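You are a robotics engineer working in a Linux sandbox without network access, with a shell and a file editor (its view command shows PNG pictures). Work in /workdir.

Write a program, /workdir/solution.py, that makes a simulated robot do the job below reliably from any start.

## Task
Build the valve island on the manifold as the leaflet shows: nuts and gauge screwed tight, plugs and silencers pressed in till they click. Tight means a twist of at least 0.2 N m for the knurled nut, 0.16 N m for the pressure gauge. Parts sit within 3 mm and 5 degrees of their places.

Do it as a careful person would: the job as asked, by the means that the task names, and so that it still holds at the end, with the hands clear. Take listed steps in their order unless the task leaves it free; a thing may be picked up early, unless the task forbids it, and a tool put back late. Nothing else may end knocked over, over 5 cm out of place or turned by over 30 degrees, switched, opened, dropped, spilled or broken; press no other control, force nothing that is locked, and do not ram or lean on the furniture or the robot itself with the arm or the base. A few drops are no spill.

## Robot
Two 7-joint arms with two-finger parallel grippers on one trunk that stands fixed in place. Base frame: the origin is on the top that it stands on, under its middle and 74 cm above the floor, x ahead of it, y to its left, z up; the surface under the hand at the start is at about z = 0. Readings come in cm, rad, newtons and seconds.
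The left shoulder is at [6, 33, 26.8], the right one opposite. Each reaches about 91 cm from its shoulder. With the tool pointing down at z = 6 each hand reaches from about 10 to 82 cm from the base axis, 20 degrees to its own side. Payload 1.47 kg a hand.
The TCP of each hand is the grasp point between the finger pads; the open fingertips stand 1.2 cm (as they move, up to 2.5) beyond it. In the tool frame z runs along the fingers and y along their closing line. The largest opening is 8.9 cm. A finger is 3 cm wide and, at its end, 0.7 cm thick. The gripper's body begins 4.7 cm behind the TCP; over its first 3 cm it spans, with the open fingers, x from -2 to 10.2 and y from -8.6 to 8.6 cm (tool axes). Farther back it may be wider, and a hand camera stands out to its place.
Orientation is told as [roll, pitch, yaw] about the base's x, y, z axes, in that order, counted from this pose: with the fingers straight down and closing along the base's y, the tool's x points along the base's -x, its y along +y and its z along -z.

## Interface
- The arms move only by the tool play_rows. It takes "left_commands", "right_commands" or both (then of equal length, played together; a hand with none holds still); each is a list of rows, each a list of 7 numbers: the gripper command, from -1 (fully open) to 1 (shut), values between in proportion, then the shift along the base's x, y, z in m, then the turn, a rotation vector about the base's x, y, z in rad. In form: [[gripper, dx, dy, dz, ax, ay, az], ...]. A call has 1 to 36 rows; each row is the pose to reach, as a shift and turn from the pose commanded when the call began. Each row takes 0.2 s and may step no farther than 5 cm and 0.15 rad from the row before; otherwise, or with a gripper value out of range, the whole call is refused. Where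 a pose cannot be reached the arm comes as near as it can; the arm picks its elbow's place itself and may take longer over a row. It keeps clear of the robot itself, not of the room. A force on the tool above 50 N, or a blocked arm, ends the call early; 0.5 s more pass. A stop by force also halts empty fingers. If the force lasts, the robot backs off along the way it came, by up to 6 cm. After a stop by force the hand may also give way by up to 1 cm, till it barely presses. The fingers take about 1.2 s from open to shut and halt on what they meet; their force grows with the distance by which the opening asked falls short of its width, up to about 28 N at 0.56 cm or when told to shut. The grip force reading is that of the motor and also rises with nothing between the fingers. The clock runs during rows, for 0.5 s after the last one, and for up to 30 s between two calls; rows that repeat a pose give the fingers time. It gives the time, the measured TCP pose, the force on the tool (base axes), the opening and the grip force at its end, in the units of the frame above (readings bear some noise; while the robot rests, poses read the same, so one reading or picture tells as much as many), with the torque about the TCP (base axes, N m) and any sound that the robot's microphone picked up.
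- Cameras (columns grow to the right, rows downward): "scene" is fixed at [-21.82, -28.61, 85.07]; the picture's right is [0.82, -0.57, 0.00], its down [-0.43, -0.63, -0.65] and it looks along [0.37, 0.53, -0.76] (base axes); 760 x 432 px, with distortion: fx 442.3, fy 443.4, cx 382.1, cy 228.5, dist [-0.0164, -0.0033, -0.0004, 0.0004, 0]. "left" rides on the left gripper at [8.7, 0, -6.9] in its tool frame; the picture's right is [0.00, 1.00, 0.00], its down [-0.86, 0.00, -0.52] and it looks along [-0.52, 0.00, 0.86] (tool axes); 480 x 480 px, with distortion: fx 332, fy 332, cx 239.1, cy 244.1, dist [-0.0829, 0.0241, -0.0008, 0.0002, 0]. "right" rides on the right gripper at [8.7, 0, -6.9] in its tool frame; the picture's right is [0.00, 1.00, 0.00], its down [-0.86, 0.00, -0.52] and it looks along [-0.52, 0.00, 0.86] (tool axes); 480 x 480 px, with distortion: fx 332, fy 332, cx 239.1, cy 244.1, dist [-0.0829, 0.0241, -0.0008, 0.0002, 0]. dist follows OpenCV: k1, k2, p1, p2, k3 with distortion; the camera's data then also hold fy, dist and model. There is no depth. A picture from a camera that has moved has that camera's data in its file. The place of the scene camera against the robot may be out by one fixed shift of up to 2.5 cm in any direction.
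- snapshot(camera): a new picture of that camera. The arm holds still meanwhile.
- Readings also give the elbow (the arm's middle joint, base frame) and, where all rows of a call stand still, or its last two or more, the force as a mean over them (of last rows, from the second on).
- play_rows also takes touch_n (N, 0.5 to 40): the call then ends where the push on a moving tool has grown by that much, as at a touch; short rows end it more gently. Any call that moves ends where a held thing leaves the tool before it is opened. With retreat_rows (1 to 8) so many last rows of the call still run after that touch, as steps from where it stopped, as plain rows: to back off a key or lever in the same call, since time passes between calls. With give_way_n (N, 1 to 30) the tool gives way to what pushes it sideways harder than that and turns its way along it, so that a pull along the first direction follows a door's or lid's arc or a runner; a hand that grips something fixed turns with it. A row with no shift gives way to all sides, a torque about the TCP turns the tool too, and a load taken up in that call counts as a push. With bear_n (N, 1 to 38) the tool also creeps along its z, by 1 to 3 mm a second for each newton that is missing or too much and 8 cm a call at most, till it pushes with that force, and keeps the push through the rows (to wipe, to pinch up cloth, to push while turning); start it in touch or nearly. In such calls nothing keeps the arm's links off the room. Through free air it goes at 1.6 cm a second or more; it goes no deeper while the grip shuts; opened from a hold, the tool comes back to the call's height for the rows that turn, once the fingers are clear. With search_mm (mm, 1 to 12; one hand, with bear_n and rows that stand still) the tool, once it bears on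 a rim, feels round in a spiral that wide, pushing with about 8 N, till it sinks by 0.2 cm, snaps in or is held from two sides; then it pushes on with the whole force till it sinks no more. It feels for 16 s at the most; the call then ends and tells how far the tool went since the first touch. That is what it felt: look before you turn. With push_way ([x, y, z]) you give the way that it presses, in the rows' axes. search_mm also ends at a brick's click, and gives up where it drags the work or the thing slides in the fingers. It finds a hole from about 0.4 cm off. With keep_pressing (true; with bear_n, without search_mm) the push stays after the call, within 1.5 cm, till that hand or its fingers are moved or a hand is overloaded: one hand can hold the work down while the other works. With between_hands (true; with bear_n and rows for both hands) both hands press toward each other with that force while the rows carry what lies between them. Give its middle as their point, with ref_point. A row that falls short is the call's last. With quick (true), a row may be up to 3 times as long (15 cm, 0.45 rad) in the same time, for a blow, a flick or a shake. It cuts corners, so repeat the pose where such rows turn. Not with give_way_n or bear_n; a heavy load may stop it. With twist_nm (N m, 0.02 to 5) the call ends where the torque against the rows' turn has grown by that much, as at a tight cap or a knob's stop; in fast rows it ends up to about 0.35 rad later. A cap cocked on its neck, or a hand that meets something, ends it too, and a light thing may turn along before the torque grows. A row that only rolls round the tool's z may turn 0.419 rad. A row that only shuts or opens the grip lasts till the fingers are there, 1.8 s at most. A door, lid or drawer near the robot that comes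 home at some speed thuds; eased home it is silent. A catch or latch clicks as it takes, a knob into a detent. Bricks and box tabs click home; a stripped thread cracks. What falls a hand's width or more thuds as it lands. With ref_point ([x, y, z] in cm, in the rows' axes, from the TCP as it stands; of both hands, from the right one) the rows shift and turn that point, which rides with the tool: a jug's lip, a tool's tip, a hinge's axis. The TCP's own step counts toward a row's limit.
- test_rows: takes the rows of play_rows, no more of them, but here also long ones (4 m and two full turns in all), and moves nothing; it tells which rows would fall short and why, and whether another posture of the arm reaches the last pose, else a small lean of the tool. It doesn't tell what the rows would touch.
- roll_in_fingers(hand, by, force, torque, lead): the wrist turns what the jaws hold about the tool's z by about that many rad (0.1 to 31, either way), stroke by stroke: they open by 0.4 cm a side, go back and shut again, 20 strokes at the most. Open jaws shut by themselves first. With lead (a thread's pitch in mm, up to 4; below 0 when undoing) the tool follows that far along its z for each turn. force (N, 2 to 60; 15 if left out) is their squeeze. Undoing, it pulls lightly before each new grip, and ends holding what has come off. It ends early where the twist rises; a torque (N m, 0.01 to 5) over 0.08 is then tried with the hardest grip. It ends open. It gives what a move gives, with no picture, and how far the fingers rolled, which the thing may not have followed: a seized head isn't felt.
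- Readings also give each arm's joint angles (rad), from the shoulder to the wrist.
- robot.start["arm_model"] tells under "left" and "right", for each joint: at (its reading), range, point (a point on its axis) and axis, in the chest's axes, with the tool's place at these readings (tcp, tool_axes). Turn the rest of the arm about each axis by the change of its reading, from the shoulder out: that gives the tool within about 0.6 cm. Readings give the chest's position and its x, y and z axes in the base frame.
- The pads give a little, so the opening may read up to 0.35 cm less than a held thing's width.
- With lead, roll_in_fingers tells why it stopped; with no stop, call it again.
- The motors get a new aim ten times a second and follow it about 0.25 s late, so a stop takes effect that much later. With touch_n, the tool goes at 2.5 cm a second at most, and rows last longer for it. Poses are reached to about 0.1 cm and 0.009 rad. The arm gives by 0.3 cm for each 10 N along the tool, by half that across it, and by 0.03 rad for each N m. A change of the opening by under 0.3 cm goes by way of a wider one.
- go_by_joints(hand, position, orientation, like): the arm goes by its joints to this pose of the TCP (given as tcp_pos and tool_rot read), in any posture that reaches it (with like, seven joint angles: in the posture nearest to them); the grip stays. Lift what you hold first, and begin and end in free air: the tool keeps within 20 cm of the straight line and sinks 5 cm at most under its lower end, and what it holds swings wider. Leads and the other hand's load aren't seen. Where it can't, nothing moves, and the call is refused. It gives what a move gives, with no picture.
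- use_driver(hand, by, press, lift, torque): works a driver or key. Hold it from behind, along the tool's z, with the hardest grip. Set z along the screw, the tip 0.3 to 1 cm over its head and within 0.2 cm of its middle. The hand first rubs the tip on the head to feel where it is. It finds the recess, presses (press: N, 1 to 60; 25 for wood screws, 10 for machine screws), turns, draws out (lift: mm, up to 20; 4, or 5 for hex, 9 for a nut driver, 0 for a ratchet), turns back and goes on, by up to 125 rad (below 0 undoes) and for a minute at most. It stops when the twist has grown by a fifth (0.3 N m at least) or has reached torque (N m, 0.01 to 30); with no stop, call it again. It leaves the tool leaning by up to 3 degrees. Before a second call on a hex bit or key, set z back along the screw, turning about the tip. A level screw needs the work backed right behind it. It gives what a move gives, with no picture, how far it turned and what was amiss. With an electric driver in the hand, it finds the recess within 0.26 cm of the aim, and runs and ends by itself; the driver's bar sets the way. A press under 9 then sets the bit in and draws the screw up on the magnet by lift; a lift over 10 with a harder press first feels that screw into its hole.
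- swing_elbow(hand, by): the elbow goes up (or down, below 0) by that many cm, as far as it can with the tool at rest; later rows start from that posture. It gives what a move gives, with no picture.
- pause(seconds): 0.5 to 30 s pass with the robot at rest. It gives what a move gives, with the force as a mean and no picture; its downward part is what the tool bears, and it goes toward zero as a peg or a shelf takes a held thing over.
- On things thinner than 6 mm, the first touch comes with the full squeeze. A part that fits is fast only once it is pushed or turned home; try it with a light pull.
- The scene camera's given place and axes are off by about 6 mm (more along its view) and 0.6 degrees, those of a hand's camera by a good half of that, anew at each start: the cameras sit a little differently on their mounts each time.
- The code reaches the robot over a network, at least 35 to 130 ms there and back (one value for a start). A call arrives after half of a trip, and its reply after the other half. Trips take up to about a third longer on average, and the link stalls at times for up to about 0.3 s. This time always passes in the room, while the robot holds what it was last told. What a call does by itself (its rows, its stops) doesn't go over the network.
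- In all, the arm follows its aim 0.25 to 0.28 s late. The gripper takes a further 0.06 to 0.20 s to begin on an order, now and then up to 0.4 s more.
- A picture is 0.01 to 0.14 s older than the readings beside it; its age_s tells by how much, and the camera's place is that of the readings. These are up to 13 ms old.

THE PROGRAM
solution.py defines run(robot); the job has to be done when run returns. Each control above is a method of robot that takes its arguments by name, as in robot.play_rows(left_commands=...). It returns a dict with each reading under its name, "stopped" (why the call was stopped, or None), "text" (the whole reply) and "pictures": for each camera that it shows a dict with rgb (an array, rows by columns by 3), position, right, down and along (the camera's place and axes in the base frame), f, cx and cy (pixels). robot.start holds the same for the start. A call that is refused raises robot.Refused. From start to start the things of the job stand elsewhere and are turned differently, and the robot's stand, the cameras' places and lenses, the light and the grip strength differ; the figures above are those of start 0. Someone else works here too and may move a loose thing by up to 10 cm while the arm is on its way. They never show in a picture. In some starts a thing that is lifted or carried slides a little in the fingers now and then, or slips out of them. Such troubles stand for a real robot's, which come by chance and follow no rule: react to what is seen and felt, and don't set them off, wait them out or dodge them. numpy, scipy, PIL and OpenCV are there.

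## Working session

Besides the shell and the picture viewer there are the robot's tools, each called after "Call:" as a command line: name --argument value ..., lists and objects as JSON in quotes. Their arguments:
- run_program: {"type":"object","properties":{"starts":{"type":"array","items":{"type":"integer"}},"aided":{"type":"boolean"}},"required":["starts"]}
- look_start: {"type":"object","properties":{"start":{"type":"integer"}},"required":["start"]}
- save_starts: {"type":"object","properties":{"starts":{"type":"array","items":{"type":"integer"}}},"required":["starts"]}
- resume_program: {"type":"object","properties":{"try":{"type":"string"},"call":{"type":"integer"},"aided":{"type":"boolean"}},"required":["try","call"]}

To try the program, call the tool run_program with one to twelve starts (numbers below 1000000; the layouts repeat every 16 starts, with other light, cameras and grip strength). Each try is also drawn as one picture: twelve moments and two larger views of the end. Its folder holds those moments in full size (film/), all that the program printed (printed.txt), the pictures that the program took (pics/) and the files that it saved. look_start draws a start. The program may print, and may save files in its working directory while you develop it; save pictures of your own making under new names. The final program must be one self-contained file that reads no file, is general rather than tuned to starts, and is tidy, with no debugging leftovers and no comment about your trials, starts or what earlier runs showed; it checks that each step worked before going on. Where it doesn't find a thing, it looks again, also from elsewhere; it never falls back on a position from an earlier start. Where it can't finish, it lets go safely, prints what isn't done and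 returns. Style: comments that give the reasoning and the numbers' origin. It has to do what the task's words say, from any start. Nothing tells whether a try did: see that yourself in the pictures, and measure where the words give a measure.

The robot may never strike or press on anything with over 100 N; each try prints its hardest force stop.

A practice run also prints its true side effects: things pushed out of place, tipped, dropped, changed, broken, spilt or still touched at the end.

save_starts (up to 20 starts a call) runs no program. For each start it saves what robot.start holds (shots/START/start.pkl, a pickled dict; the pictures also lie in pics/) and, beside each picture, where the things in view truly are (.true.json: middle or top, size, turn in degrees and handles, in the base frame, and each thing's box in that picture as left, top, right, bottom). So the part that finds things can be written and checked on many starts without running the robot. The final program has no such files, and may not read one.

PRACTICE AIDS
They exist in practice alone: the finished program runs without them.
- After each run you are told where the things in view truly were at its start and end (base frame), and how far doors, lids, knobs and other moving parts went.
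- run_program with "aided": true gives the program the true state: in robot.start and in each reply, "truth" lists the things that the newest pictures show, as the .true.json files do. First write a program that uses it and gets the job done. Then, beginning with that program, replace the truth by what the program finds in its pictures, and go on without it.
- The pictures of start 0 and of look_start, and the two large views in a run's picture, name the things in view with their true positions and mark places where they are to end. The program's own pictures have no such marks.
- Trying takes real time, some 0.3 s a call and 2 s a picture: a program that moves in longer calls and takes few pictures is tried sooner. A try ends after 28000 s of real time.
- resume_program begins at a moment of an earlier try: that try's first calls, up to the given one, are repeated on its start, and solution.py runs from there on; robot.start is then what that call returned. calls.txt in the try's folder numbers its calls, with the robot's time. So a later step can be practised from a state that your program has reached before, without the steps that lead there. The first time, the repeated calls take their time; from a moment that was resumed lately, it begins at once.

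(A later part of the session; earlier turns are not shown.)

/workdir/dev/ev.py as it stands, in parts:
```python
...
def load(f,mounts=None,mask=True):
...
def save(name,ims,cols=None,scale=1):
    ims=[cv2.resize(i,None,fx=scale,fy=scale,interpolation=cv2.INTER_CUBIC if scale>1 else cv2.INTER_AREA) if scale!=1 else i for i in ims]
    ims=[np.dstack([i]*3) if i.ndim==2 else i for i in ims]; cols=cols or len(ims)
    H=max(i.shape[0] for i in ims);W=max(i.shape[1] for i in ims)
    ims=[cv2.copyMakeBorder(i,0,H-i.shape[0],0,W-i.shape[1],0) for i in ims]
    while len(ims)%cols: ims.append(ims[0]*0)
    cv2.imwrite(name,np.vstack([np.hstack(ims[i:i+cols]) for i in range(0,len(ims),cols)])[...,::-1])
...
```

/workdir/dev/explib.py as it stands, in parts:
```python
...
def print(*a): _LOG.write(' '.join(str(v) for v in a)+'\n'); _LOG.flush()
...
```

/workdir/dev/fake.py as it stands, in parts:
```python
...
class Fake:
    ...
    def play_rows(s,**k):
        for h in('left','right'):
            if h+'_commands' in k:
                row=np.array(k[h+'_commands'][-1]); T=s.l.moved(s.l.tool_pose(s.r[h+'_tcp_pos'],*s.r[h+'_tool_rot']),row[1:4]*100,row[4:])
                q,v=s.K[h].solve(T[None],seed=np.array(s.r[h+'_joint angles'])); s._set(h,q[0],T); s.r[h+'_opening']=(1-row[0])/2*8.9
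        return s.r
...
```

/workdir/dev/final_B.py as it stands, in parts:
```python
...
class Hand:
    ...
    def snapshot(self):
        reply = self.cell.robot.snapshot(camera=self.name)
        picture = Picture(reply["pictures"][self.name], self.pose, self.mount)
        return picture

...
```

```bash
cd /workdir && grep -n "^def \|^class \|^    def " solution.py | sed -n '/def take/,$p' | paste - - | cut -c1-200; sed -n '2275,2560p' solution.py
```

```text
1710:    def take(self, reply):	1714:    def sweep(self):
1730:    def survey(self):	1780:    def calibrate(self, sightings, views):
1793:    def find_fixtures(self, views):	1806:def agree(pose, other):
1816:class Faces:	1819:    def __init__(self, middle, axis, width, patch, cost=0.0, best=0.0):
1843:def plane_grid(half, counts):	1848:class Grasps:
1854:    def __init__(self, tools, faces, costs, groups, leeway=0.1):	1862:def grasps_for(kind):
1888:def same_poses(kind, pose):	1899:class Site:
1903:    def __init__(self, places, rise, back, margins=(0.8, 0.5), lean_cost=0.5):	1908:    def ways(self, tools):
1912:    def admits(self, grasps, most_lean):	1923:    def tightness(self, grasps, chosen, admitted, solids):
1936:    def accesses(self, hand, kind, grasps, chosen, admitted, solids):	1954:def way_slack(ways, width, opening, solids, needed):
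1970:def strain(joints):	1978:def arm_costs(hand, ways, postures=POSTURES):
2014:def shortlist(grasps, sites, admitted, solids, limit):	2034:def plan_grasp(hands, kind, grasps, sites, solids):
2063:class Seat:	2070:    def __init__(self, name, kind, pose, depth, entry):
2081:def approach(hand, access):	2092:def close_in(hand, access, pose, step, name):
2099:def withdraw(hand, way):	2108:def fit_held(picture, shape, pose):
2120:def squared(hold, faces):	2126:def take(hand, part, plan):
2157:def let_go(hand, opening):	2166:def follow_slip(hand):
2191:def set_down(hand, access):	2204:def pushers(corners):
2226:def plan_shove(cell, part):	2259:def shove(part, plan):
2277:class Insertion:	2280:    def __init__(self, hand, seat, access):
2285:    def height(self):	2289:    def listen(self):
2292:    def sink(self, to, force, step=0.12):	2299:    def search(self):
2311:    def run(self):	2327:    def find_entry(self):
2351:    def slide(self):	2371:    def click(self):
2383:    def start_thread(self):	2402:def plan_upright(cell, seat, point, width, opening, spans):
2424:def press(cell, seat):	2442:class Screwing:
2445:    def __init__(self, cell, seat):	2454:    def poses(self, to, step):
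2460:    def turn(self, to, step, **options):	2469:    def regrip(self):
2479:    def tighten(self):	2492:    def run(self):
2521:def leaflet_seats(manifold):	2535:def pick_site(part):
2540:def same_grasp(plan, part, solids):	2549:def begins_here(plan):
2559:class Job:	2562:    def __init__(self, cell):
2569:    def build(self):	2574:    def fill(self, seat):
2598:    def put_away(self):	2609:    def mark_hemmed_in(self):
2622:    def spot(self, hand, seat, part, rest):	2648:    def stage(self, hand, seat, part, rest):
2667:    def plan(self, hands, part, seat):	2703:    def look_at(self, point, distance, afresh=()):
2719:    def last_views(self, hand, point):	2723:    def look_closely(self, part):
2736:    def loose(self, kind):	2739:    def search(self, kind):
2751:    def follow_up(self, kind, pictures):	2774:    def fetch(self, seat):
2800:    def go_for(self, part, seat, plan):	2826:    def push_out(self, part):
2836:    def deliver(self, hand, seat):	2848:    def recover(self, seat, kind, point):
2863:    def shows(seat, picture, within):	2872:    def finish(self, seat):
2884:    def feel(self, seat):	2909:def run(robot):


class Insertion:
    """Putting the held part into its seat, by feel."""

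    def __init__(self, hand, seat, access):
        self.hand, self.seat, self.access = hand, seat, access
        self.clicked = False

    @property
    def height(self):
        """How far the part stands above its place, if it has not slid in the fingers."""
        return (self.hand.pose @ self.hand.hold)[2, 3] - self.seat.pose[2, 3]

    def listen(self):
        self.clicked |= bool(re.search(r"heard:.*(snap|click)", self.hand.cell.reply["text"]))

    def sink(self, to, force, step=0.12):
        """Lowers the part to a height, or till it bears. The robot stops 0.25 s late, which at
        0.12 cm a row adds some 4 N. Returns whether it bore."""
        stopped = self.hand.nudge((to - self.height) * Z, step=step, touch_n=force)
        self.listen()
        return bool(stopped)

    def search(self):
        """Has the robot feel round with the part, and push it in as far as it will go."""
        # A part that comes free on its stud runs down at a speed that grows with the force, so
        # those get the least. A plug gets enough to pass its catch.
        hand, force = self.hand, 16 if self.seat.kind is PLUG else 8 if self.seat.depth > 4 else 10
        still = [(0.0, hand.aim)] * 2
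        found = hand.play(still, bear_n=force, search_mm=4, push_way=[0, 0, -1])
        self.listen()
        if not found:  # the spiral has ended anywhere, and may be pushing the part aside
            hand.play(still * 3, give_way_n=2)
            hand.aim = hand.pose

    def run(self):
        hand, seat = self.hand, self.seat
        try:
            self.find_entry()
            if seat.kind in TIGHT:
                self.start_thread()
            else:
                seat.fast = self.click() if seat.kind in CLICKS else self.slide()
            seat.part = let_go(hand, self.access.opening)
            seat.part.pose, seat.part.fitted = seat.pose, True
        except Trouble:
            hand.sure = False
            raise
        finally:
            withdraw(hand, self.access.way)

    def find_entry(self):
        """Studs and holes have 0.05 cm of play, so a part often lands on their chamfer and needs
        a search. That reaches 0.4 cm; more tries lie along the pads, where a part may slide.

        A part that hangs lower than thought meets the rim early, so the first touch counts.
        """
        hand, seat = self.hand, self.seat
        home, rim = self.access.place @ inverse(hand.hold), seat.depth
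        for offset in (0, 0.4, -0.4):
            above = moved(home, offset * unit(np.cross(home[:3, 1], Z)) + (rim + 0.45) * Z)
            if not hand.line(above, step=0.5, touch_n=6):
                hand.settle(above)
                self.sink(seat.depth - seat.entry - 0.4, 4)
            rim = max(rim, self.height)
            if rim > seat.depth + 1.0:
                hand.shunned.append(self.access.joints)
                raise Trouble(f"something is in the way over the place of the {seat.name}")
            if self.height > seat.depth - seat.entry:
                self.search()
            if self.height < rim - seat.entry:
                return
            hand.nudge((rim + 0.45 - self.height) * Z)
        raise Trouble(f"the {seat.name} finds no way in")

    def slide(self):
        """Down the stud, where a search frees a part that binds, and onto the pin that holds the
        part straight."""
        hand = self.hand
        stud = apply(self.seat.pose, self.seat.kind.shape.prisms[1].base)
        for _ in range(2):
            if self.height > 1.1 and self.sink(1.0, 8, step=0.5):
                self.search()
        for yaw in (0, 0, 0.025, -0.05, 0.075, -0.1, 0.05):  # half a degree is 0.04 cm at the pin
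            if yaw:
                hand.line(shift(0.2 * Z) @ turn_about(stud, yaw * Z) @ hand.aim, step=0.2)
            bore = self.sink(-0.5, 10, step=0.15)
            if self.height < 0.15:
                return bore and self.height > -0.2
            # The stud, which guides the part by now, is to have its way with the tool.
            hand.line(moved(hand.aim, (hand.pose - hand.aim)[:3, 3] * (1, 1, 0)))
        if self.height > 0.9:
            raise Trouble(f"the {self.seat.name} sticks {self.height:.1f} cm above its place")
        return False

    def click(self):
        """Pushes the part past its catch, which takes up to 15 N; the pads slip at about 20 N."""
        if not self.clicked or self.height > 0.13:
            self.sink(-0.6, 15)
        if abs(self.height) > 0.15:  # on its catch it stands 0.33 cm too high, or more
            return False
        if not self.clicked:  # a click may go unheard: a light pull tells
            resists = bool(self.hand.nudge(0.5 * Z, step=0.07, touch_n=3))
            self.clicked = resists and self.height < 0.2
            self.sink(-0.3, 5)
        return self.clicked

    def start_thread(self):
        """Turns the part under a light push, as far as there is room, before it is let go."""
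        hand, axis = self.hand, self.seat.pose[:3, 3]
        angles = np.arange(1, 13) * 0.125  # up to a quarter turn, in steps that a row may take
        poses = np.array([turn_about(axis, -angle * Z) @ hand.aim for angle in angles])
        joints, solids, count = hand.joints, hand.surroundings(), 0
        balls = hand_balls(self.access.opening)
        for pose in poses:
            (joints,), (valid,) = hand.arm.solve(pose[None], seed=joints)
            slack = hand.slack(joints[None], solids, balls)[0]
            if not valid or abs(joints[6]) > 2.6 or slack < 0.1:
                break
            count += 1
        if count:
            hand.play([(0.0, moved(pose, -0.1 * Z)) for pose in poses[:count]], twist_nm=0.2)
            turned = turn_about(axis, difference(hand.aim, self.access.way[0])[1] * Z)
            self.access = self.access._replace(way=turned @ self.access.way)


def plan_upright(cell, seat, point, width, opening, spans):
    """A hand, and its access with the fingers straight down to a point in a seat's frame, from
    which it can roll clockwise by one of these numbers of sixteenths of half a turn."""
    rolls = turn(Z, -np.arange(32) * math.pi / 16)
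    tools = seat.pose @ shift(point) @ rolls @ FINGERS_DOWN @ shift(-fingertip(width) * Z)
    ways = Site(None, 3.5, 1.5).ways(tools)
    slack = way_slack(ways, width, opening, cell.room.solids([seat.part]), 0.05)
    best = (np.inf, None, None, 0)
    for hand, posture in itertools.product(cell.hands, POSTURES):
        costs, joints = arm_costs(hand, ways, [posture])
        costs = np.where(slack > 0.05, costs + 1.2 * np.maximum(0.5 - slack, 0), np.inf)
        for begin, span in itertools.product(range(32), spans):
            index = (begin + np.arange(span + 1)) % 32
            cost = costs[index].max() + (24 / span if span else 0)  # short strokes take longer
            if cost < best[0] and np.abs(np.diff(joints[index], axis=0)).max(initial=0) < 0.5:
                access = Access(cost, seat.pose, ways[:, begin], joints[begin], opening)
                best = (cost, hand, access, span)
    if best[1] is None:
        raise Trouble(f"no hand gets at the {seat.name} from above")
    return best[1:]


def press(cell, seat):
    """Presses on a seat's part with the shut fingertips, hard enough for a catch if it has one.
    Returns by how much its top then stands too high."""
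    # Valves and coils are pressed over the pin that they sit on, clear of their stud.
    shape = seat.kind.shape
    point = (-1.7, 0, shape.prisms[0].length) if shape.long else (0, 0, shape.corners[:, 2].max())
    hand, access, _ = plan_upright(cell, seat, point, 0.0, 0.0, [0])
    approach(hand, access)
    try:
        if not hand.line(moved(access.way[0], 1.7 * Z), step=0.5, touch_n=6):
            hand.settle(hand.aim)
            force = 4 if seat.kind in TIGHT else 20
            hand.line(moved(access.way[0], -1.2 * Z), step=0.15, touch_n=force)
        return hand.pose[2, 3] - access.way[0][2, 3]
    finally:
        withdraw(hand, access.way)


class Screwing:
    """Running a nut or the gauge down its thread, stroke by stroke, and tightening it."""

    def __init__(self, cell, seat):
        self.seat, self.tight, self.width = seat, TIGHT[seat.kind], FACES[seat.kind][0].width
        # The pads are long enough to cover the part all the way down its thread.
        tips = (0, 0, 0.45 if seat.kind is NUT else 1.9)
        self.hand, self.access, span = plan_upright(
            cell, seat, tips, self.width, self.width + 0.9, (16, 12, 8, 6, 4))
        self.stroke = 0.985 * span * math.pi / 16  # just short of half a turn at the most
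        self.angle = self.turned = 0.0

    def poses(self, to, step):
        """The tool's poses from here to an angle of the stroke. Going forward it sinks a little
        faster than the thread's 0.02 cm a rad, so as to keep a light push on it."""
        angles = np.linspace(self.angle, to, math.ceil(abs(to - self.angle) / step) + 1)
        return [moved(self.centre, -0.03 * angle * Z, -angle * Z) for angle in (*angles[1:], to)]

    def turn(self, to, step, **options):
        """Turns the part on to an angle of the stroke. Returns whether that was cut short."""
        stopped = self.hand.play([(0.0, pose) for pose in self.poses(to, step)], **options)
        if stopped:
            halfway = moved(self.centre, spin=-self.stroke / 2 * Z)
            to = self.stroke / 2 - difference(self.hand.aim, halfway)[1][2]
        self.angle, self.turned = to, self.turned + to - self.angle
        return bool(stopped)

    def regrip(self):
        """Opens, rolls back to the stroke's beginning and shuts."""
        hand = self.hand
        back = [(self.access.opening, pose) for pose in [hand.aim] * 2 + self.poses(0.0, 0.4)]
        if hand.play(back * bool(self.angle) + [(0.0, self.centre)] * 2):
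            raise Trouble(f"the fingers met something round the {self.seat.name}")
        self.angle = 0.0
        if abs(hand.opening - self.width) > 0.4:
            raise Trouble(f"the fingers shut to {hand.opening:.1f} cm on the {self.seat.name}")

    def tighten(self):
        """Turns on in small steps and reads the twist at rest. Returns the most that it held for
        two steps; that is all the pads can give once they ride over the nut's corners, which they
        do every eighth of a turn."""
        twists, most = [], 0.0
        while most < 1.5 * self.tight and len(twists) < 22:
            if self.angle > self.stroke - 0.05:
                self.regrip()
            self.turn(self.angle + 0.05, 0.06)
            twists.append(self.hand.reading("torque")[2])
            most = max(most, np.mean(twists[-2:]) if len(twists) > 1 else 0)
        return most

    def run(self):
        """Returns True once the part is tight, or False if the arm has to come anew first."""
        hand, access = self.hand, self.access
        approach(hand, access)
        self.seat.suspect = True
        try:
            close_in(hand, access, access.way[0], 0.5, self.seat.name)
            hand.settle(access.way[0])
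            self.centre = hand.aim
            # The threads take 41 and 25 rad. The gauge's wide drum doesn't slip in the pads, so
            # it is turned slowly enough for a stop to come in time.
            while self.turned < 60:
                self.regrip()
                if self.turned and abs(hand.joints[2] - access.joints[2]) > 0.6:
                    return False  # the robot has let the elbow wander
                if self.turn(self.stroke, 0.4 if self.seat.kind is NUT else 0.22, twist_nm=0.13):
                    if self.tighten() > 1.1 * self.tight:  # a tenth for the reading's noise
                        return True
            raise Trouble(f"the {self.seat.name} turns without getting tight")
        finally:
            hand.grip(access.opening)
            way = access.way.copy()
            way[:, :3, :3] = hand.aim[:3, :3]
            withdraw(hand, way)


# --------------------------------------------------------------------------------------
# The job
# --------------------------------------------------------------------------------------
def leaflet_seats(manifold):
    """The 19 places in the leaflet's order; stations count from the silencers' end."""
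    valves = (BLUE_VALVE, GOLD_VALVE, GOLD_VALVE, BLUE_VALVE)
    # Each layer of a station: its kinds, its x and z, and the seat's depth and entry.
    layers = ((valves, 0.0, MANIFOLD_TOP, 7.1, 0.9), ((COIL,) * 4, 0.2, 5.8, 4.1, 0.9),
              ((NUT,) * 4, STUD_X, 8.6, 1.3, 0.4), ((PLUG,) * 4, -2.2, 7.82, 0.77, 0.26))
    seats = [Seat(f"{kind.name} of station {number}", kind, manifold @ flat(x, y, z), *heights)
             for kinds, x, z, *heights in layers
             for number, (kind, y) in enumerate(zip(kinds, STATIONS), 1)]
    seats += [Seat(f"{name} silencer", SILENCER, manifold @ flat(*hole, 1.42), 1.38, 0.5)
              for name, hole in zip(("far", "near"), SILENCER_HOLES)]
    return seats + [Seat("gauge", GAUGE, manifold @ flat(*GAUGE_HOLE, 1.7), 1.1, 0.33)]


def pick_site(part):
    """A lift of 1.2 cm clears the plate's pins, and from 7 cm back the camera sees all the part."""
    return Site(same_poses(part.kind, part.pose), 1.2, 7.0, margins=(1.2, 0.6))


def same_grasp(plan, part, solids):
    """The plan's grasp for a part that has since been seen better. The gaps that the solids keep
    round them, 0.12 cm or more, make up for a little less clearance."""
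    access, site = plan.accesses[0], pick_site(part)
    site.places = min(site.places, key=lambda place: np.linalg.norm(place - access.place))[None]
    grasps = Grasps([inverse(access.place) @ access.way[0]], [plan.faces], [0], [0], leeway=-0.05)
    return plan_grasp([plan.hand], part.kind, grasps, [site], solids)


def begins_here(plan):
    """Whether a plan's hand is only a short, straight step from where the plan begins."""
    if plan is NO_PLAN:
        return False
    hand, access = plan.hand, plan.accesses[0]
    by, spin = difference(access.way[-1], hand.aim)
    return (np.linalg.norm(by) < 2.5 and np.linalg.norm(spin) < 0.3
            and np.abs(access.joints - hand.joints).max() < 0.5)


class Job:
    """The seats, and the choice of the next step toward filling them."""
```

```bash
cd /workdir && sed -n '2560,2625p;2836,2930p' solution.py; sed -n '2060,2200p' solution.py
```

```text
    """The seats, and the choice of the next step toward filling them."""

    def __init__(self, cell):
        self.cell, self.room = cell, cell.room
        self.seats = leaflet_seats(cell.room.manifold)
        self.views = []  # (hand, point, picture) of the last close looks
        self.followed = []  # the points where a part was suspected and looked for
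        self.visits = []  # where the parts lay that were gone for since one was taken or pushed

    def build(self):
        self.mark_hemmed_in()
        for seat in self.seats:
            self.fill(seat)

    def fill(self, seat):
        """Takes one step after another from how things stand, till the seat's part is in place."""
        troubles = []
        for hand in self.cell.hands:
            hand.shunned.clear()
        for _ in range(80):  # a seat takes 3 or 4 steps, and each mishap some 10 more
            try:
                holder = next((hand for hand in self.cell.hands if hand.held is not None), None)
                if self.cell.lost:
                    self.recover(seat, *self.cell.lost.pop())
                elif holder is not None:
                    self.deliver(holder, seat)
                elif seat.part is None:
                    self.fetch(seat)
                else:
                    self.finish(seat)
            except Trouble as trouble:
                troubles.append(str(trouble))
            if seat.done:
                return
            if len(troubles) > 14:
                break
        raise Trouble(": ".join([f"gave up on the {seat.name}", *troubles[-1:]]))

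    def put_away(self):
        """Sets down whatever the hands still hold."""
        for hand in self.cell.hands:
            hand.sure = False
            for _ in range(4):
                with contextlib.suppress(Trouble):
                    if hand.held is not None:
                        self.deliver(hand, self.seats[0])

    # ---- choosing ----

    def mark_hemmed_in(self):
        """Marks the parts that the growing island would put out of reach before their turn."""
        for part in self.room.parts:
            turn_comes = [seat.kind for seat in self.seats].index(part.kind)
            # 16 cm is half the island's width and the hand's 10.2 cm toward its camera.
            if np.abs(apply(inverse(self.room.manifold), part.middle)[0]) < 16:
                solids = self.room.solids(self.room.parts)
                island = [seat.kind.solid(seat.pose, 0.15) for seat in self.seats[:turn_comes + 3]]
                now, later = (plan_grasp(self.cell.hands, part.kind, grasps_for(part.kind),
                                         [pick_site(part)], solids + more).cost
                              for more in ([], island))
                part.in_the_way = later >= max(now + 2, 7)

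    def spot(self, hand, seat, part, rest):
        """A site on the open table where this hand can leave a part for a hand that can fit it."""
        def off_best_reach(points, hand):  # an arm has most postures 35 to 51 cm from its foot
            return np.maximum(np.abs(np.linalg.norm(points - hand.arm.foot, axis=-1) - 43) - 8, 0)
    def deliver(self, hand, seat):
        """Brings the held part to its seat, or to where it can be taken better."""
        plan, direct = self.plan([hand], hand.held, seat)
        if plan is NO_PLAN:
            raise Trouble(f"there is no place for the {hand.held.kind.name} as it is held")
        access = plan.accesses[0]
        approach(hand, access)
        if not direct:
            set_down(hand, access)
        elif not follow_slip(hand):
            Insertion(hand, seat, access).run()

    def recover(self, seat, kind, point):
        """Looks for a part that has got away. It may have dropped into its seat."""
        known, pictures = len(self.loose(kind)), []
        over_seat = kind is seat.kind and np.linalg.norm((point - seat.pose[:3, 3])[:2]) < 5
        for distance in (30, 40, 52):
            pictures.append(self.look_at(point * (1, 1, 0), distance))
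            if len(self.loose(kind)) > known:
                return
            if over_seat and self.shows(seat, pictures[-1], 0.7):
                seat.part = Part(kind, seat.pose)
                seat.part.fitted = seat.suspect = True
                return self.room.parts.append(seat.part)
        self.follow_up(kind, pictures)

    @staticmethod
    def shows(seat, picture, within):
        """Whether a picture shows a seat's part within so many cm of its place."""
        freedom = np.diag([0.1, 0.1, 0.3, 0.02, 0.02, 0.03])
        pose, support = fit_edges(seat.kind.shape, seat.pose, [picture], freedom,
                                  reaches=(8, 5, 3, 2, 2))
        by, spin = difference(pose, seat.pose)
        straight = np.linalg.norm(spin) < 0.07  # 4 degrees, of the 5 that the task allows
        return support > 0.42 and np.linalg.norm(by) < within and straight

    def finish(self, seat):
        """One step toward a part that is fast in its seat and known to be in its place. Where a
        picture doesn't show that, the fingertips have the last word."""
        hand = min(self.cell.hands, key=lambda hand: hand.parked)
        if seat.fast and self.shows(seat, hand.look(), 0.27):  # the task allows 0.3 cm
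            seat.done = True
        elif seat.kind in TIGHT and not seat.fast and not seat.suspect:
            seat.fast = Screwing(self.cell, seat).run()
            seat.suspect = False
        else:
            self.feel(seat)

    def feel(self, seat):
        """Presses on a seat's part and acts on the height at which that stands."""
        height, part = press(self.cell, seat), seat.part
        # A part that still stands on its pin or its catch is at least 0.33 cm too high.
        seat.done = abs(height) < 0.18 and (seat.fast or seat.kind not in TIGHT)
        if seat.done:
            return
        seat.fast = seat.suspect = False
        if height < -0.3:
            seat.part = None
            self.room.parts.remove(part)
            self.cell.lost.append((seat.kind, seat.pose[:3, 3]))
        elif seat.kind not in TIGHT or height > seat.depth - seat.entry:
            # It is taken out, to be set down and looked at before it is put in anew.
            places = same_poses(seat.kind, moved(seat.pose, height * Z))
            site = Site(places, seat.site.rise - height, 4.0)
            plan = plan_grasp(self.cell.hands, seat.kind, grasps_for(seat.kind), [site, seat.site],
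                              self.room.solids([part]))
            if plan is not NO_PLAN:
                approach(plan.hand, plan.accesses[0])
                take(plan.hand, part, plan)
                seat.part, part.fitted, plan.hand.sure = None, False, False
        raise Trouble(f"the top of the {seat.name} was {height:.1f} cm off its height")


def run(robot):
    """Builds the island. Where that fails, it tells what isn't done and sets down what it holds."""
    cell, job = Cell(robot), None
    try:
        for tries_left in (2, 1, 0):
            try:
                cell.survey()
                break
            except Trouble:
                if not tries_left:
                    raise
        job = Job(cell)
        job.build()
        print("The valve island is built.")
    except Exception as trouble:  # whatever it is, the hands are to end empty and clear
        undone = [seat.name for seat in job.seats if not seat.done] if job else ["all of it"]
        print(f"Stopped, {trouble}. Not done: {', '.join(undone)}.")
        if job:
            job.put_away()
    for hand in cell.hands:
        with contextlib.suppress(Trouble):
            hand.park()
CLICKS = (PLUG, SILENCER)


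class Seat:
    """A part's place on the manifold.

    The part meets the rim of its hole or the top of its stud `depth` cm above that place, and is
    surely in once it has sunk by `entry` more: about half of what it sinks without force.
    """

    def __init__(self, name, kind, pose, depth, entry):
        self.name, self.kind, self.pose, self.depth, self.entry = name, kind, pose, depth, entry
        # A thread is best started with the tool upright, which can turn it at once.
        lean_cost = 2.0 if kind in TIGHT else 0.5
        self.site = Site(same_poses(kind, pose), depth + 0.7, 4.0, lean_cost=lean_cost)
        self.part = None  # what is in it,
        self.suspect = False  # whether working on that has gone wrong,
        self.fast = False  # whether it has been felt to be home, clicked or tight,
        self.done = False  # and whether it has then been found in its place


def approach(hand, access):
    """Travels to where an access begins, with the fingers as it wants them."""
    hand.other.park()
    if hand.held is None:
        hand.grip(min(access.opening, hand.asked))
    if effort(hand.joints - access.joints) > 0.05:
        hand.travel(access.joints)
    if hand.held is None:
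        hand.grip(access.opening)


def close_in(hand, access, pose, step, name):
    """Goes on by feel to a pose. An access that doesn't get there is shunned from then on."""
    if hand.line(pose, step=step, touch_n=6):
        hand.shunned.append(access.joints)
        raise Trouble(f"the hand was stopped on its way to the {name}")


def withdraw(hand, way):
    """Goes back out along a way, straight up at first."""
    rise = way[1][2, 3] - hand.aim[2, 3]
    if rise > 0.1:
        hand.nudge(rise * Z, step=min(0.4 * rise + 0.3, 1.5))
    if hand.line(way[-1]):
        raise Trouble("the hand stopped on its way out")


def fit_held(picture, shape, pose):
    """Fits a held part's edges with no more freedom than a grasp's and the camera's errors need.

    The camera lies between the planes of the pads, so the fingers hide nothing of the part.
    """
    across, closing, along = picture.tool[:3, :3].T
    freedom = np.array([(*0.06 * across, 0, 0, 0), (*0.1 * closing, 0, 0, 0),
                        (*0.05 * along, 0, 0, 0),
                        (0, 0, 0, *0.01 * closing), (0, 0, 0, *0.01 * along)])
    return fit_edges(shape, pose, [picture], freedom, reaches=(4, 2.5, 1.5, 1.5))


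def squared(hold, faces):
    """A hold with the faces drawn in between the pads and squared to them."""
    _, axis, _, middle = (hold @ faces.pose)[:3].T
    return shift(-middle[1] * Y) @ turn_about(middle, np.cross(axis, Y * np.sign(axis[1]))) @ hold


def take(hand, part, plan):
    """Grips a part, sees that it is between the fingers as planned, and lifts it."""
    access, faces = plan.accesses[0], plan.faces
    try:
        close_in(hand, access, access.way[1], 0.5, part.kind.name)
        close_in(hand, access, access.way[0], 0.3, part.kind.name)
        hand.settle(access.way[0])
        hand.grip(0.0)
        if not -0.4 < hand.opening - faces.width < 0.3:  # the pads give up to 0.35 cm
            raise Trouble(f"the fingers shut to {hand.opening:.1f} cm on the {part.kind.name}")
        hold = squared(inverse(hand.pose) @ access.place, faces)
        picture = hand.snapshot()
        if part.kind is NUT:  # only from this close are its two sides told apart for sure
            hold = max((hold, hold @ turn_about(NUT_SHAPE.middle, math.pi * Y)),
                       key=lambda hold: fit_held(picture, NUT_SHAPE, hand.pose @ hold)[1])
        _, support = fit_held(picture, part.kind.shape, hand.pose @ hold)
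        # The same doubt three times over comes from the light rather than from the part.
        if support < 0.38 and hand.refusals < 2:
            hand.refusals += 1
            raise Trouble(f"the {part.kind.name} is not between the fingers as it should be")
        hand.held, hand.faces, hand.hold, hand.sure, hand.refusals = part, faces, hold, True, 0
        hand.cell.room.parts.remove(part)
        part.in_the_way = False
    except Trouble:
        hand.grip(access.opening)
        part.sharpness = min(part.sharpness, SHARP / 2)
        raise
    finally:
        withdraw(hand, access.way)


def let_go(hand, opening):
    """Opens the fingers and tells the room where the part is."""
    part, hand.held = hand.held, None
    part.pose = hand.pose @ hand.hold
    hand.cell.room.parts.append(part)
    hand.grip(opening)
    return part


def follow_slip(hand):
    """Sees whether the held part has slid or tipped between the pads, and if so notes its hold.

    One picture hardly tells a shift along the line of sight, so slips count by how likely they
    are: weight pulls a part down and tips it about the pads, but doesn't push it aside.
    """
    picture, shape = hand.snapshot(), hand.held.kind.shape
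    known, (_, closing, _, pads) = hand.pose @ hand.hold, hand.pose[:3].T
    drops, others = np.arange(-1, 7) * 0.25, np.arange(-3, 4) * 0.3  # in steps that a fit bridges
    slips = np.array(list(itertools.product(drops, others, others)))
    doubts = 0.08 + np.abs(slips) @ (0.03, 0.4, 0.12) + 0.1 * (slips[:, 0] < 0)
    found, best = known, fit_held(picture, shape, known)[1]
    for doubt, (drop, aside, tip) in sorted(zip(doubts, slips), key=rating):
        if 0.85 - doubt < best:  # no picture bears out more of the edges than that
            break
        slid = shift(aside * np.cross(closing, Z) - drop * Z)
        tipped = turn_about(pads, tip / shape.radius * closing)
        pose, support = fit_held(picture, shape, slid @ tipped @ known)
        if support - doubt > best and support > 0.5:
            found, best = pose, support - doubt
    if found is not known:
        hand.hold = squared(inverse(hand.pose) @ fit_held(picture, shape, found)[0], hand.faces)
    return found is not known


def set_down(hand, access):
    """Sets the held part on the open table, where whatever it touches first is the table."""
    try:
        if not hand.line(access.way[1], step=0.5, touch_n=6):
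            hand.line(moved(access.way[0], -0.8 * Z), step=0.12, touch_n=2.5)
        part = let_go(hand, access.opening)
        part.pose = moved(part.pose, (access.place - part.pose)[2, 3] * Z)
        part.sharpness = SHARP / 2  # it may have settled or tipped, so it needs a new look
        part.moves += 1
    finally:
```

```bash
cd /workdir && export OMP_NUM_THREADS=1 && python - <<'E'
from PIL import Image
import json
d='runs/030_start142/pics/'
ims=[Image.open(d+n).convert('RGB') for n in ('695_left.png','701_left.png','705_left.png','813_left.png')]
W=Image.new('RGB',(960,960))
for i,im in enumerate(ims): W.paste(im,((i%2)*480,(i//2)*480))
W.save('/tmp/g142.png')
for n in ('705_left','813_left'): print(json.load(open(d+n+'.json')))
E
```

```text
{'position': [27.64, 1.1, 18.72], 'right': [-0.9245, 0.3811, 0.0022], 'down': [0.328, 0.7926, 0.5139], 'along': [0.1942, 0.4758, -0.8578], 'f': 332.0, 'cx': 239.1, 'cy': 244.1, 'fy': 332.0, 'dist': [-0.0829, 0.0241, -0.0008, 0.0002, 0], 'model': 'radial', 'age_s': 0.029}
{'position': [36.91, 2.86, 14.07], 'right': [-0.7085, -0.7057, 0.0], 'down': [-0.6032, 0.6057, 0.5189], 'along': [-0.3662, 0.3677, -0.8548], 'f': 332.0, 'cx': 239.1, 'cy': 244.1, 'fy': 332.0, 'dist': [-0.0829, 0.0241, -0.0008, 0.0002, 0], 'model': 'radial', 'age_s': 0.044}
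```

View /tmp/g142.png

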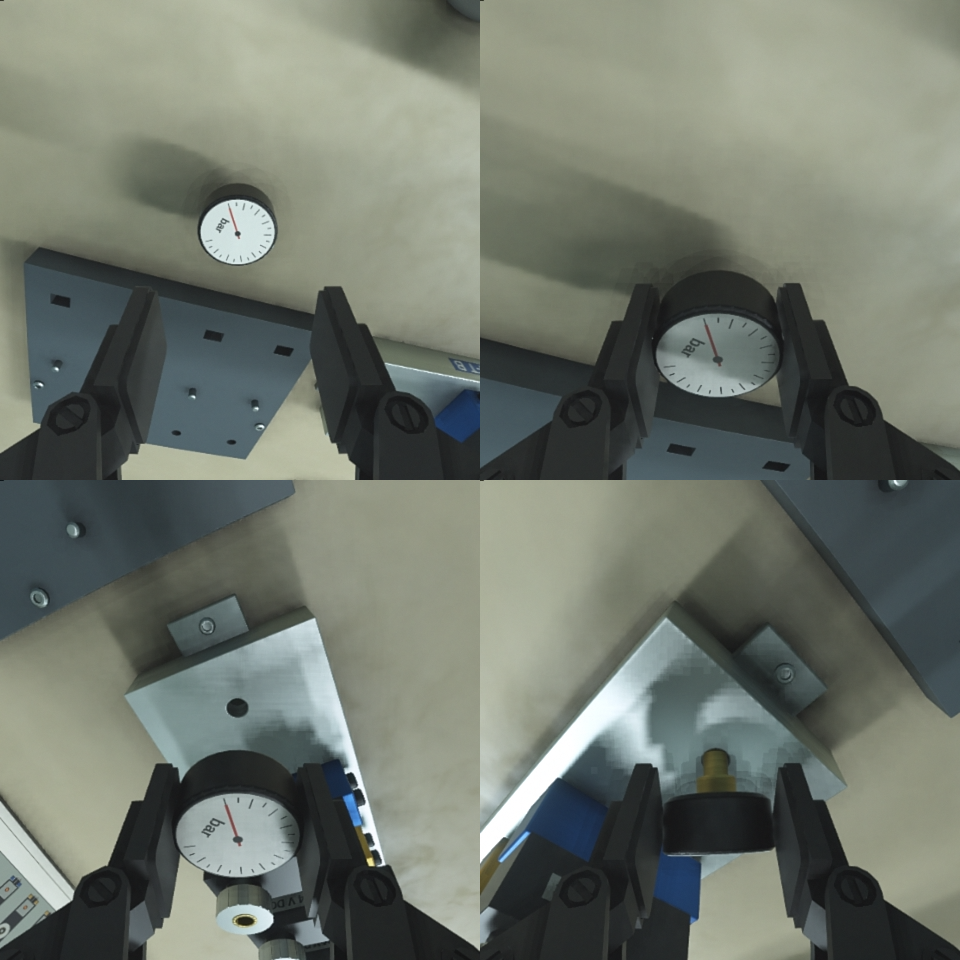

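```bash
cd /workdir; sed -n '/^class Hand/,/def travel/p' solution.py | head -150
cat > solution.py <<'E'
import numpy as np
def show(tag, r):
    print(tag, r.get("stopped"))
    print("\n".join(l for l in r["text"].splitlines() if not l.startswith(("right_", "chest", "left_joint", "left_elbow")))[:900])
def run(robot):
    show("start", robot.start)
    robot.snapshot(camera="left")
    still = [[1, 0, 0, 0, 0, 0, 0]]
    show("search", robot.play_rows(left_commands=still * 2, bear_n=10, search_mm=4, push_way=[0, 0, -1]))
    robot.snapshot(camera="left")
    show("give", robot.play_rows(left_commands=still * 6, give_way_n=2))
    robot.snapshot(camera="left")
    show("up", robot.play_rows(left_commands=[[1, 0, 0, 0.005 * i, 0, 0, 0] for i in range(1, 7)]))
    robot.snapshot(camera="left")
E
python - <<'E'
from PIL import Image, ImageDraw
import glob,os
S=[138,139,140,141,143,144,145,146,147]
W=Image.new('RGB',(6*256,3*256*1+0))
W=Image.new('RGB',(6*260,3*260))
for i,s in enumerate(S):
    p=sorted(glob.glob(f'runs/030_start{s}/pics/*.png'),key=lambda f:int(os.path.basename(f).split('_')[0]))
    a=Image.open(p[-1]).convert('RGB').resize((260,260))
    f=Image.open(f'runs/030_start{s}/film/'+sorted(os.listdir(f'runs/030_start{s}/film'))[-1]).convert('RGB')
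    print(s,p[-1],f.size)
    W.paste(a,((i%3)*520,(i//3)*260)); W.paste(f.resize((260,int(260*f.size[1]/f.size[0]))),((i%3)*520+260,(i//3)*260))
    ImageDraw.Draw(W).text(((i%3)*520+4,(i//3)*260+4),str(s),fill=(255,0,0))
W.save('/tmp/ends.png')
E
```

```text
class Hand:
    """One arm with its gripper and camera."""

    def __init__(self, cell, name):
        self.cell, self.name = cell, name
        start = cell.robot.start
        self.arm = Kinematics(start, name)
        self.aim = self.pose  # the pose last commanded, which rows count from
        self.asked = self.opening  # the opening last commanded
        self.held = self.faces = None  # the part in the fingers, and the faces that they hold
        self.hold = np.eye(4)  # that part's pose in the tool's frame,
        self.sure = True  # unless it has not been found there by sight or by feel
        self.refusals = 0  # grips given up in a row because the picture didn't bear them out
        self.mount = inverse(self.pose) @ camera_pose(start["pictures"][name])
        self.table_colour = None
        self.parked = False
        self.shunned = []  # joint angles that the arm failed to get to

    def reading(self, key):
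        return self.cell.reply[f"{self.name}_{key}"]

    @property
    def pose(self):
        return tool_pose(self.reading("tcp_pos"), *self.reading("tool_rot"))

    @property
    def joints(self):
        return np.array(self.reading("joint angles"))

    @property
    def opening(self):
        return float(np.clip(self.reading("opening"), 0, FULL_OPENING))

    @property
    def other(self):
        return next(hand for hand in self.cell.hands if hand is not self)

    def balls(self, loaded=True):
        """Balls that fill the gripper and what it holds, in the tool's frame."""
        balls = hand_balls(round(self.opening, 1))
        if self.held is None or not loaded:
            return balls
        return np.vstack([balls, moved_balls(self.hold, self.held.kind.balls)])

    def surroundings(self):
        """Everything that this arm has to keep clear of."""
        return self.cell.room.solids() + self.other.arm.solids(self.other.joints)

    # ---- rows ----

    def play(self, steps, **options):
        """Plays (opening, pose) steps as rows. Returns why the call stopped early, or None.

        The next rows count from the pose then commanded, so that is kept track of.
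        """
        rows = []
        for opening, pose in steps:
            by, spin = difference(pose, self.aim)
            rows.append([float(v) for v in (1 - 2 * opening / FULL_OPENING, *by / 100, *spin)])
        begin, self.parked = self.aim, False
        options[f"{self.name}_commands"] = rows
        try:
            reply = self.cell.take(self.cell.robot.play_rows(**options))
        except self.cell.robot.Refused as refusal:
            raise Trouble(f"the {self.name} arm's rows were refused ({refusal})") from refusal
        stopped = reply["stopped"]
        row = re.search(r"row (\d+)", stopped or "")
        rows_done = min(int(row.group(1)), len(steps)) if row else len(steps)
        self.asked, end = steps[rows_done - 1]
        if stopped and "on the row's line" in stopped:
            way = unit(end[:3, 3] - begin[:3, 3])
            self.aim = moved(end, way * (way @ (self.pose[:3, 3] - end[:3, 3])))
        elif stopped or "out of reach" in reply["text"]:
            self.aim, stopped = self.pose, stopped or "out of reach"
        else:
            self.aim = end
        self.check_load()
        return stopped

    def check_load(self):
        """Fingers that have lost their part go on shutting; on it, the pads give 0.35 cm."""
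        if self.held is not None and self.opening < self.faces.width - 0.6:
            kind, self.held = self.held.kind, None
            self.cell.lost.append((kind, self.pose[:3, 3]))
            raise Trouble(f"the {kind.name} has slipped out of the fingers")

    def line(self, *goals, step=2.5, rest=0, **options):
        """Goes straight to each pose, by `step` cm a row at the most, then rests for some rows."""
        poses = []
        for begin, goal in zip((self.aim, *goals), goals):
            by, spin = difference(goal, begin)
            # A row may turn by 0.15 rad, and a call may have 36 rows.
            count = math.ceil(max(1, np.linalg.norm(by) / step, np.linalg.norm(spin) / 0.13))
            poses += [moved(begin, by * part, spin * part)
                      for part in np.arange(1, count + 1) / count]
        steps = [(self.asked, pose) for pose in poses + poses[-1:] * rest]
        for first in range(0, len(steps), 36):
            stopped = self.play(steps[first:first + 36], **options)
            if stopped:
                return stopped
        return None

    def nudge(self, by, **options):
        return self.line(moved(self.aim, by), **options)

    def grip(self, opening):
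        """Opens or shuts the fingers. A row that does nothing else lasts till they are there."""
        if abs(opening - self.asked) > 0.05:
            self.play([(opening, self.aim)] * 2)

    def settle(self, goal):
        """Takes up the 0.1 to 0.2 cm by which the joints stick short of a pose in free air.

        They move in steps of about 0.06 cm at the tool, so less than that is left alone.
        """
        for _ in range(3):
            by, spin = difference(goal, self.pose)
            if np.linalg.norm(by[:2]) < 0.06 and np.linalg.norm(spin) < 0.006:
                break
            self.line(moved(self.aim, 0.75 * by, 0.75 * spin), rest=1)

    # ---- travel by the joints ----

    def slack(self, joints, solids, balls):
        """Least clearance of the links and of these balls on the tool, for sets of joint angles."""
        centres = apply(self.arm.forward(joints), balls[:, :3])
        return np.minimum(self.arm.clearance(joints, solids),
                          clearance(centres, balls[:, 3], solids))

    def leg_is_clear(self, begin, end, solids):
        """Whether the joints can go evenly from one set of angles to another."""
        # With these levers for the joints, no point moves more than about 1.8 cm between samples.
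        count = math.ceil(np.abs(end - begin) @ (60, 60, 40, 45, 30, 30, 10) / 1.8) + 2
        slack = self.slack(np.linspace(begin, end, count), solids, self.balls())
        # An end that lies in a tight place may be left or reached, but not by a tighter one.
        ramp = 0.05 * np.arange(count)
        need = np.minimum(np.minimum(slack[0] + ramp, slack[-1] + ramp[::-1]) - 0.15, TRAVEL_GAP)
        return bool((slack >= need).all())

    @staticmethod
    def tucked(base_angle, roll=0.0, shoulder=-0.62, third=0.0):
        """Joint angles with the arm drawn in and the hand pointing down from about 41 cm."""
        elbow = 1.5 - 0.92 * shoulder
        wrist = math.pi - shoulder - elbow
        return np.array([base_angle - third, shoulder, third, elbow, 0, wrist, roll])

    def quickest(self, goal, vias, solids):
        """The quickest clear way to the goal by any of these postures, or None.

        Legs are only checked once they lie on the quickest way that is left.
138 runs/030_start138/pics/823_right.png (640, 400)
139 runs/030_start139/pics/766_left.png (640, 400)
140 runs/030_start140/pics/721_left.png (640, 400)
141 runs/030_start141/pics/715_right.png (640, 400)
143 runs/030_start143/pics/1046_right.png (640, 400)
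144 runs/030_start144/pics/809_left.png (640, 400)
145 runs/030_start145/pics/865_right.png (640, 400)
146 runs/030_start146/pics/766_right.png (640, 400)
147 runs/030_start147/pics/742_left.png (640, 400)
```

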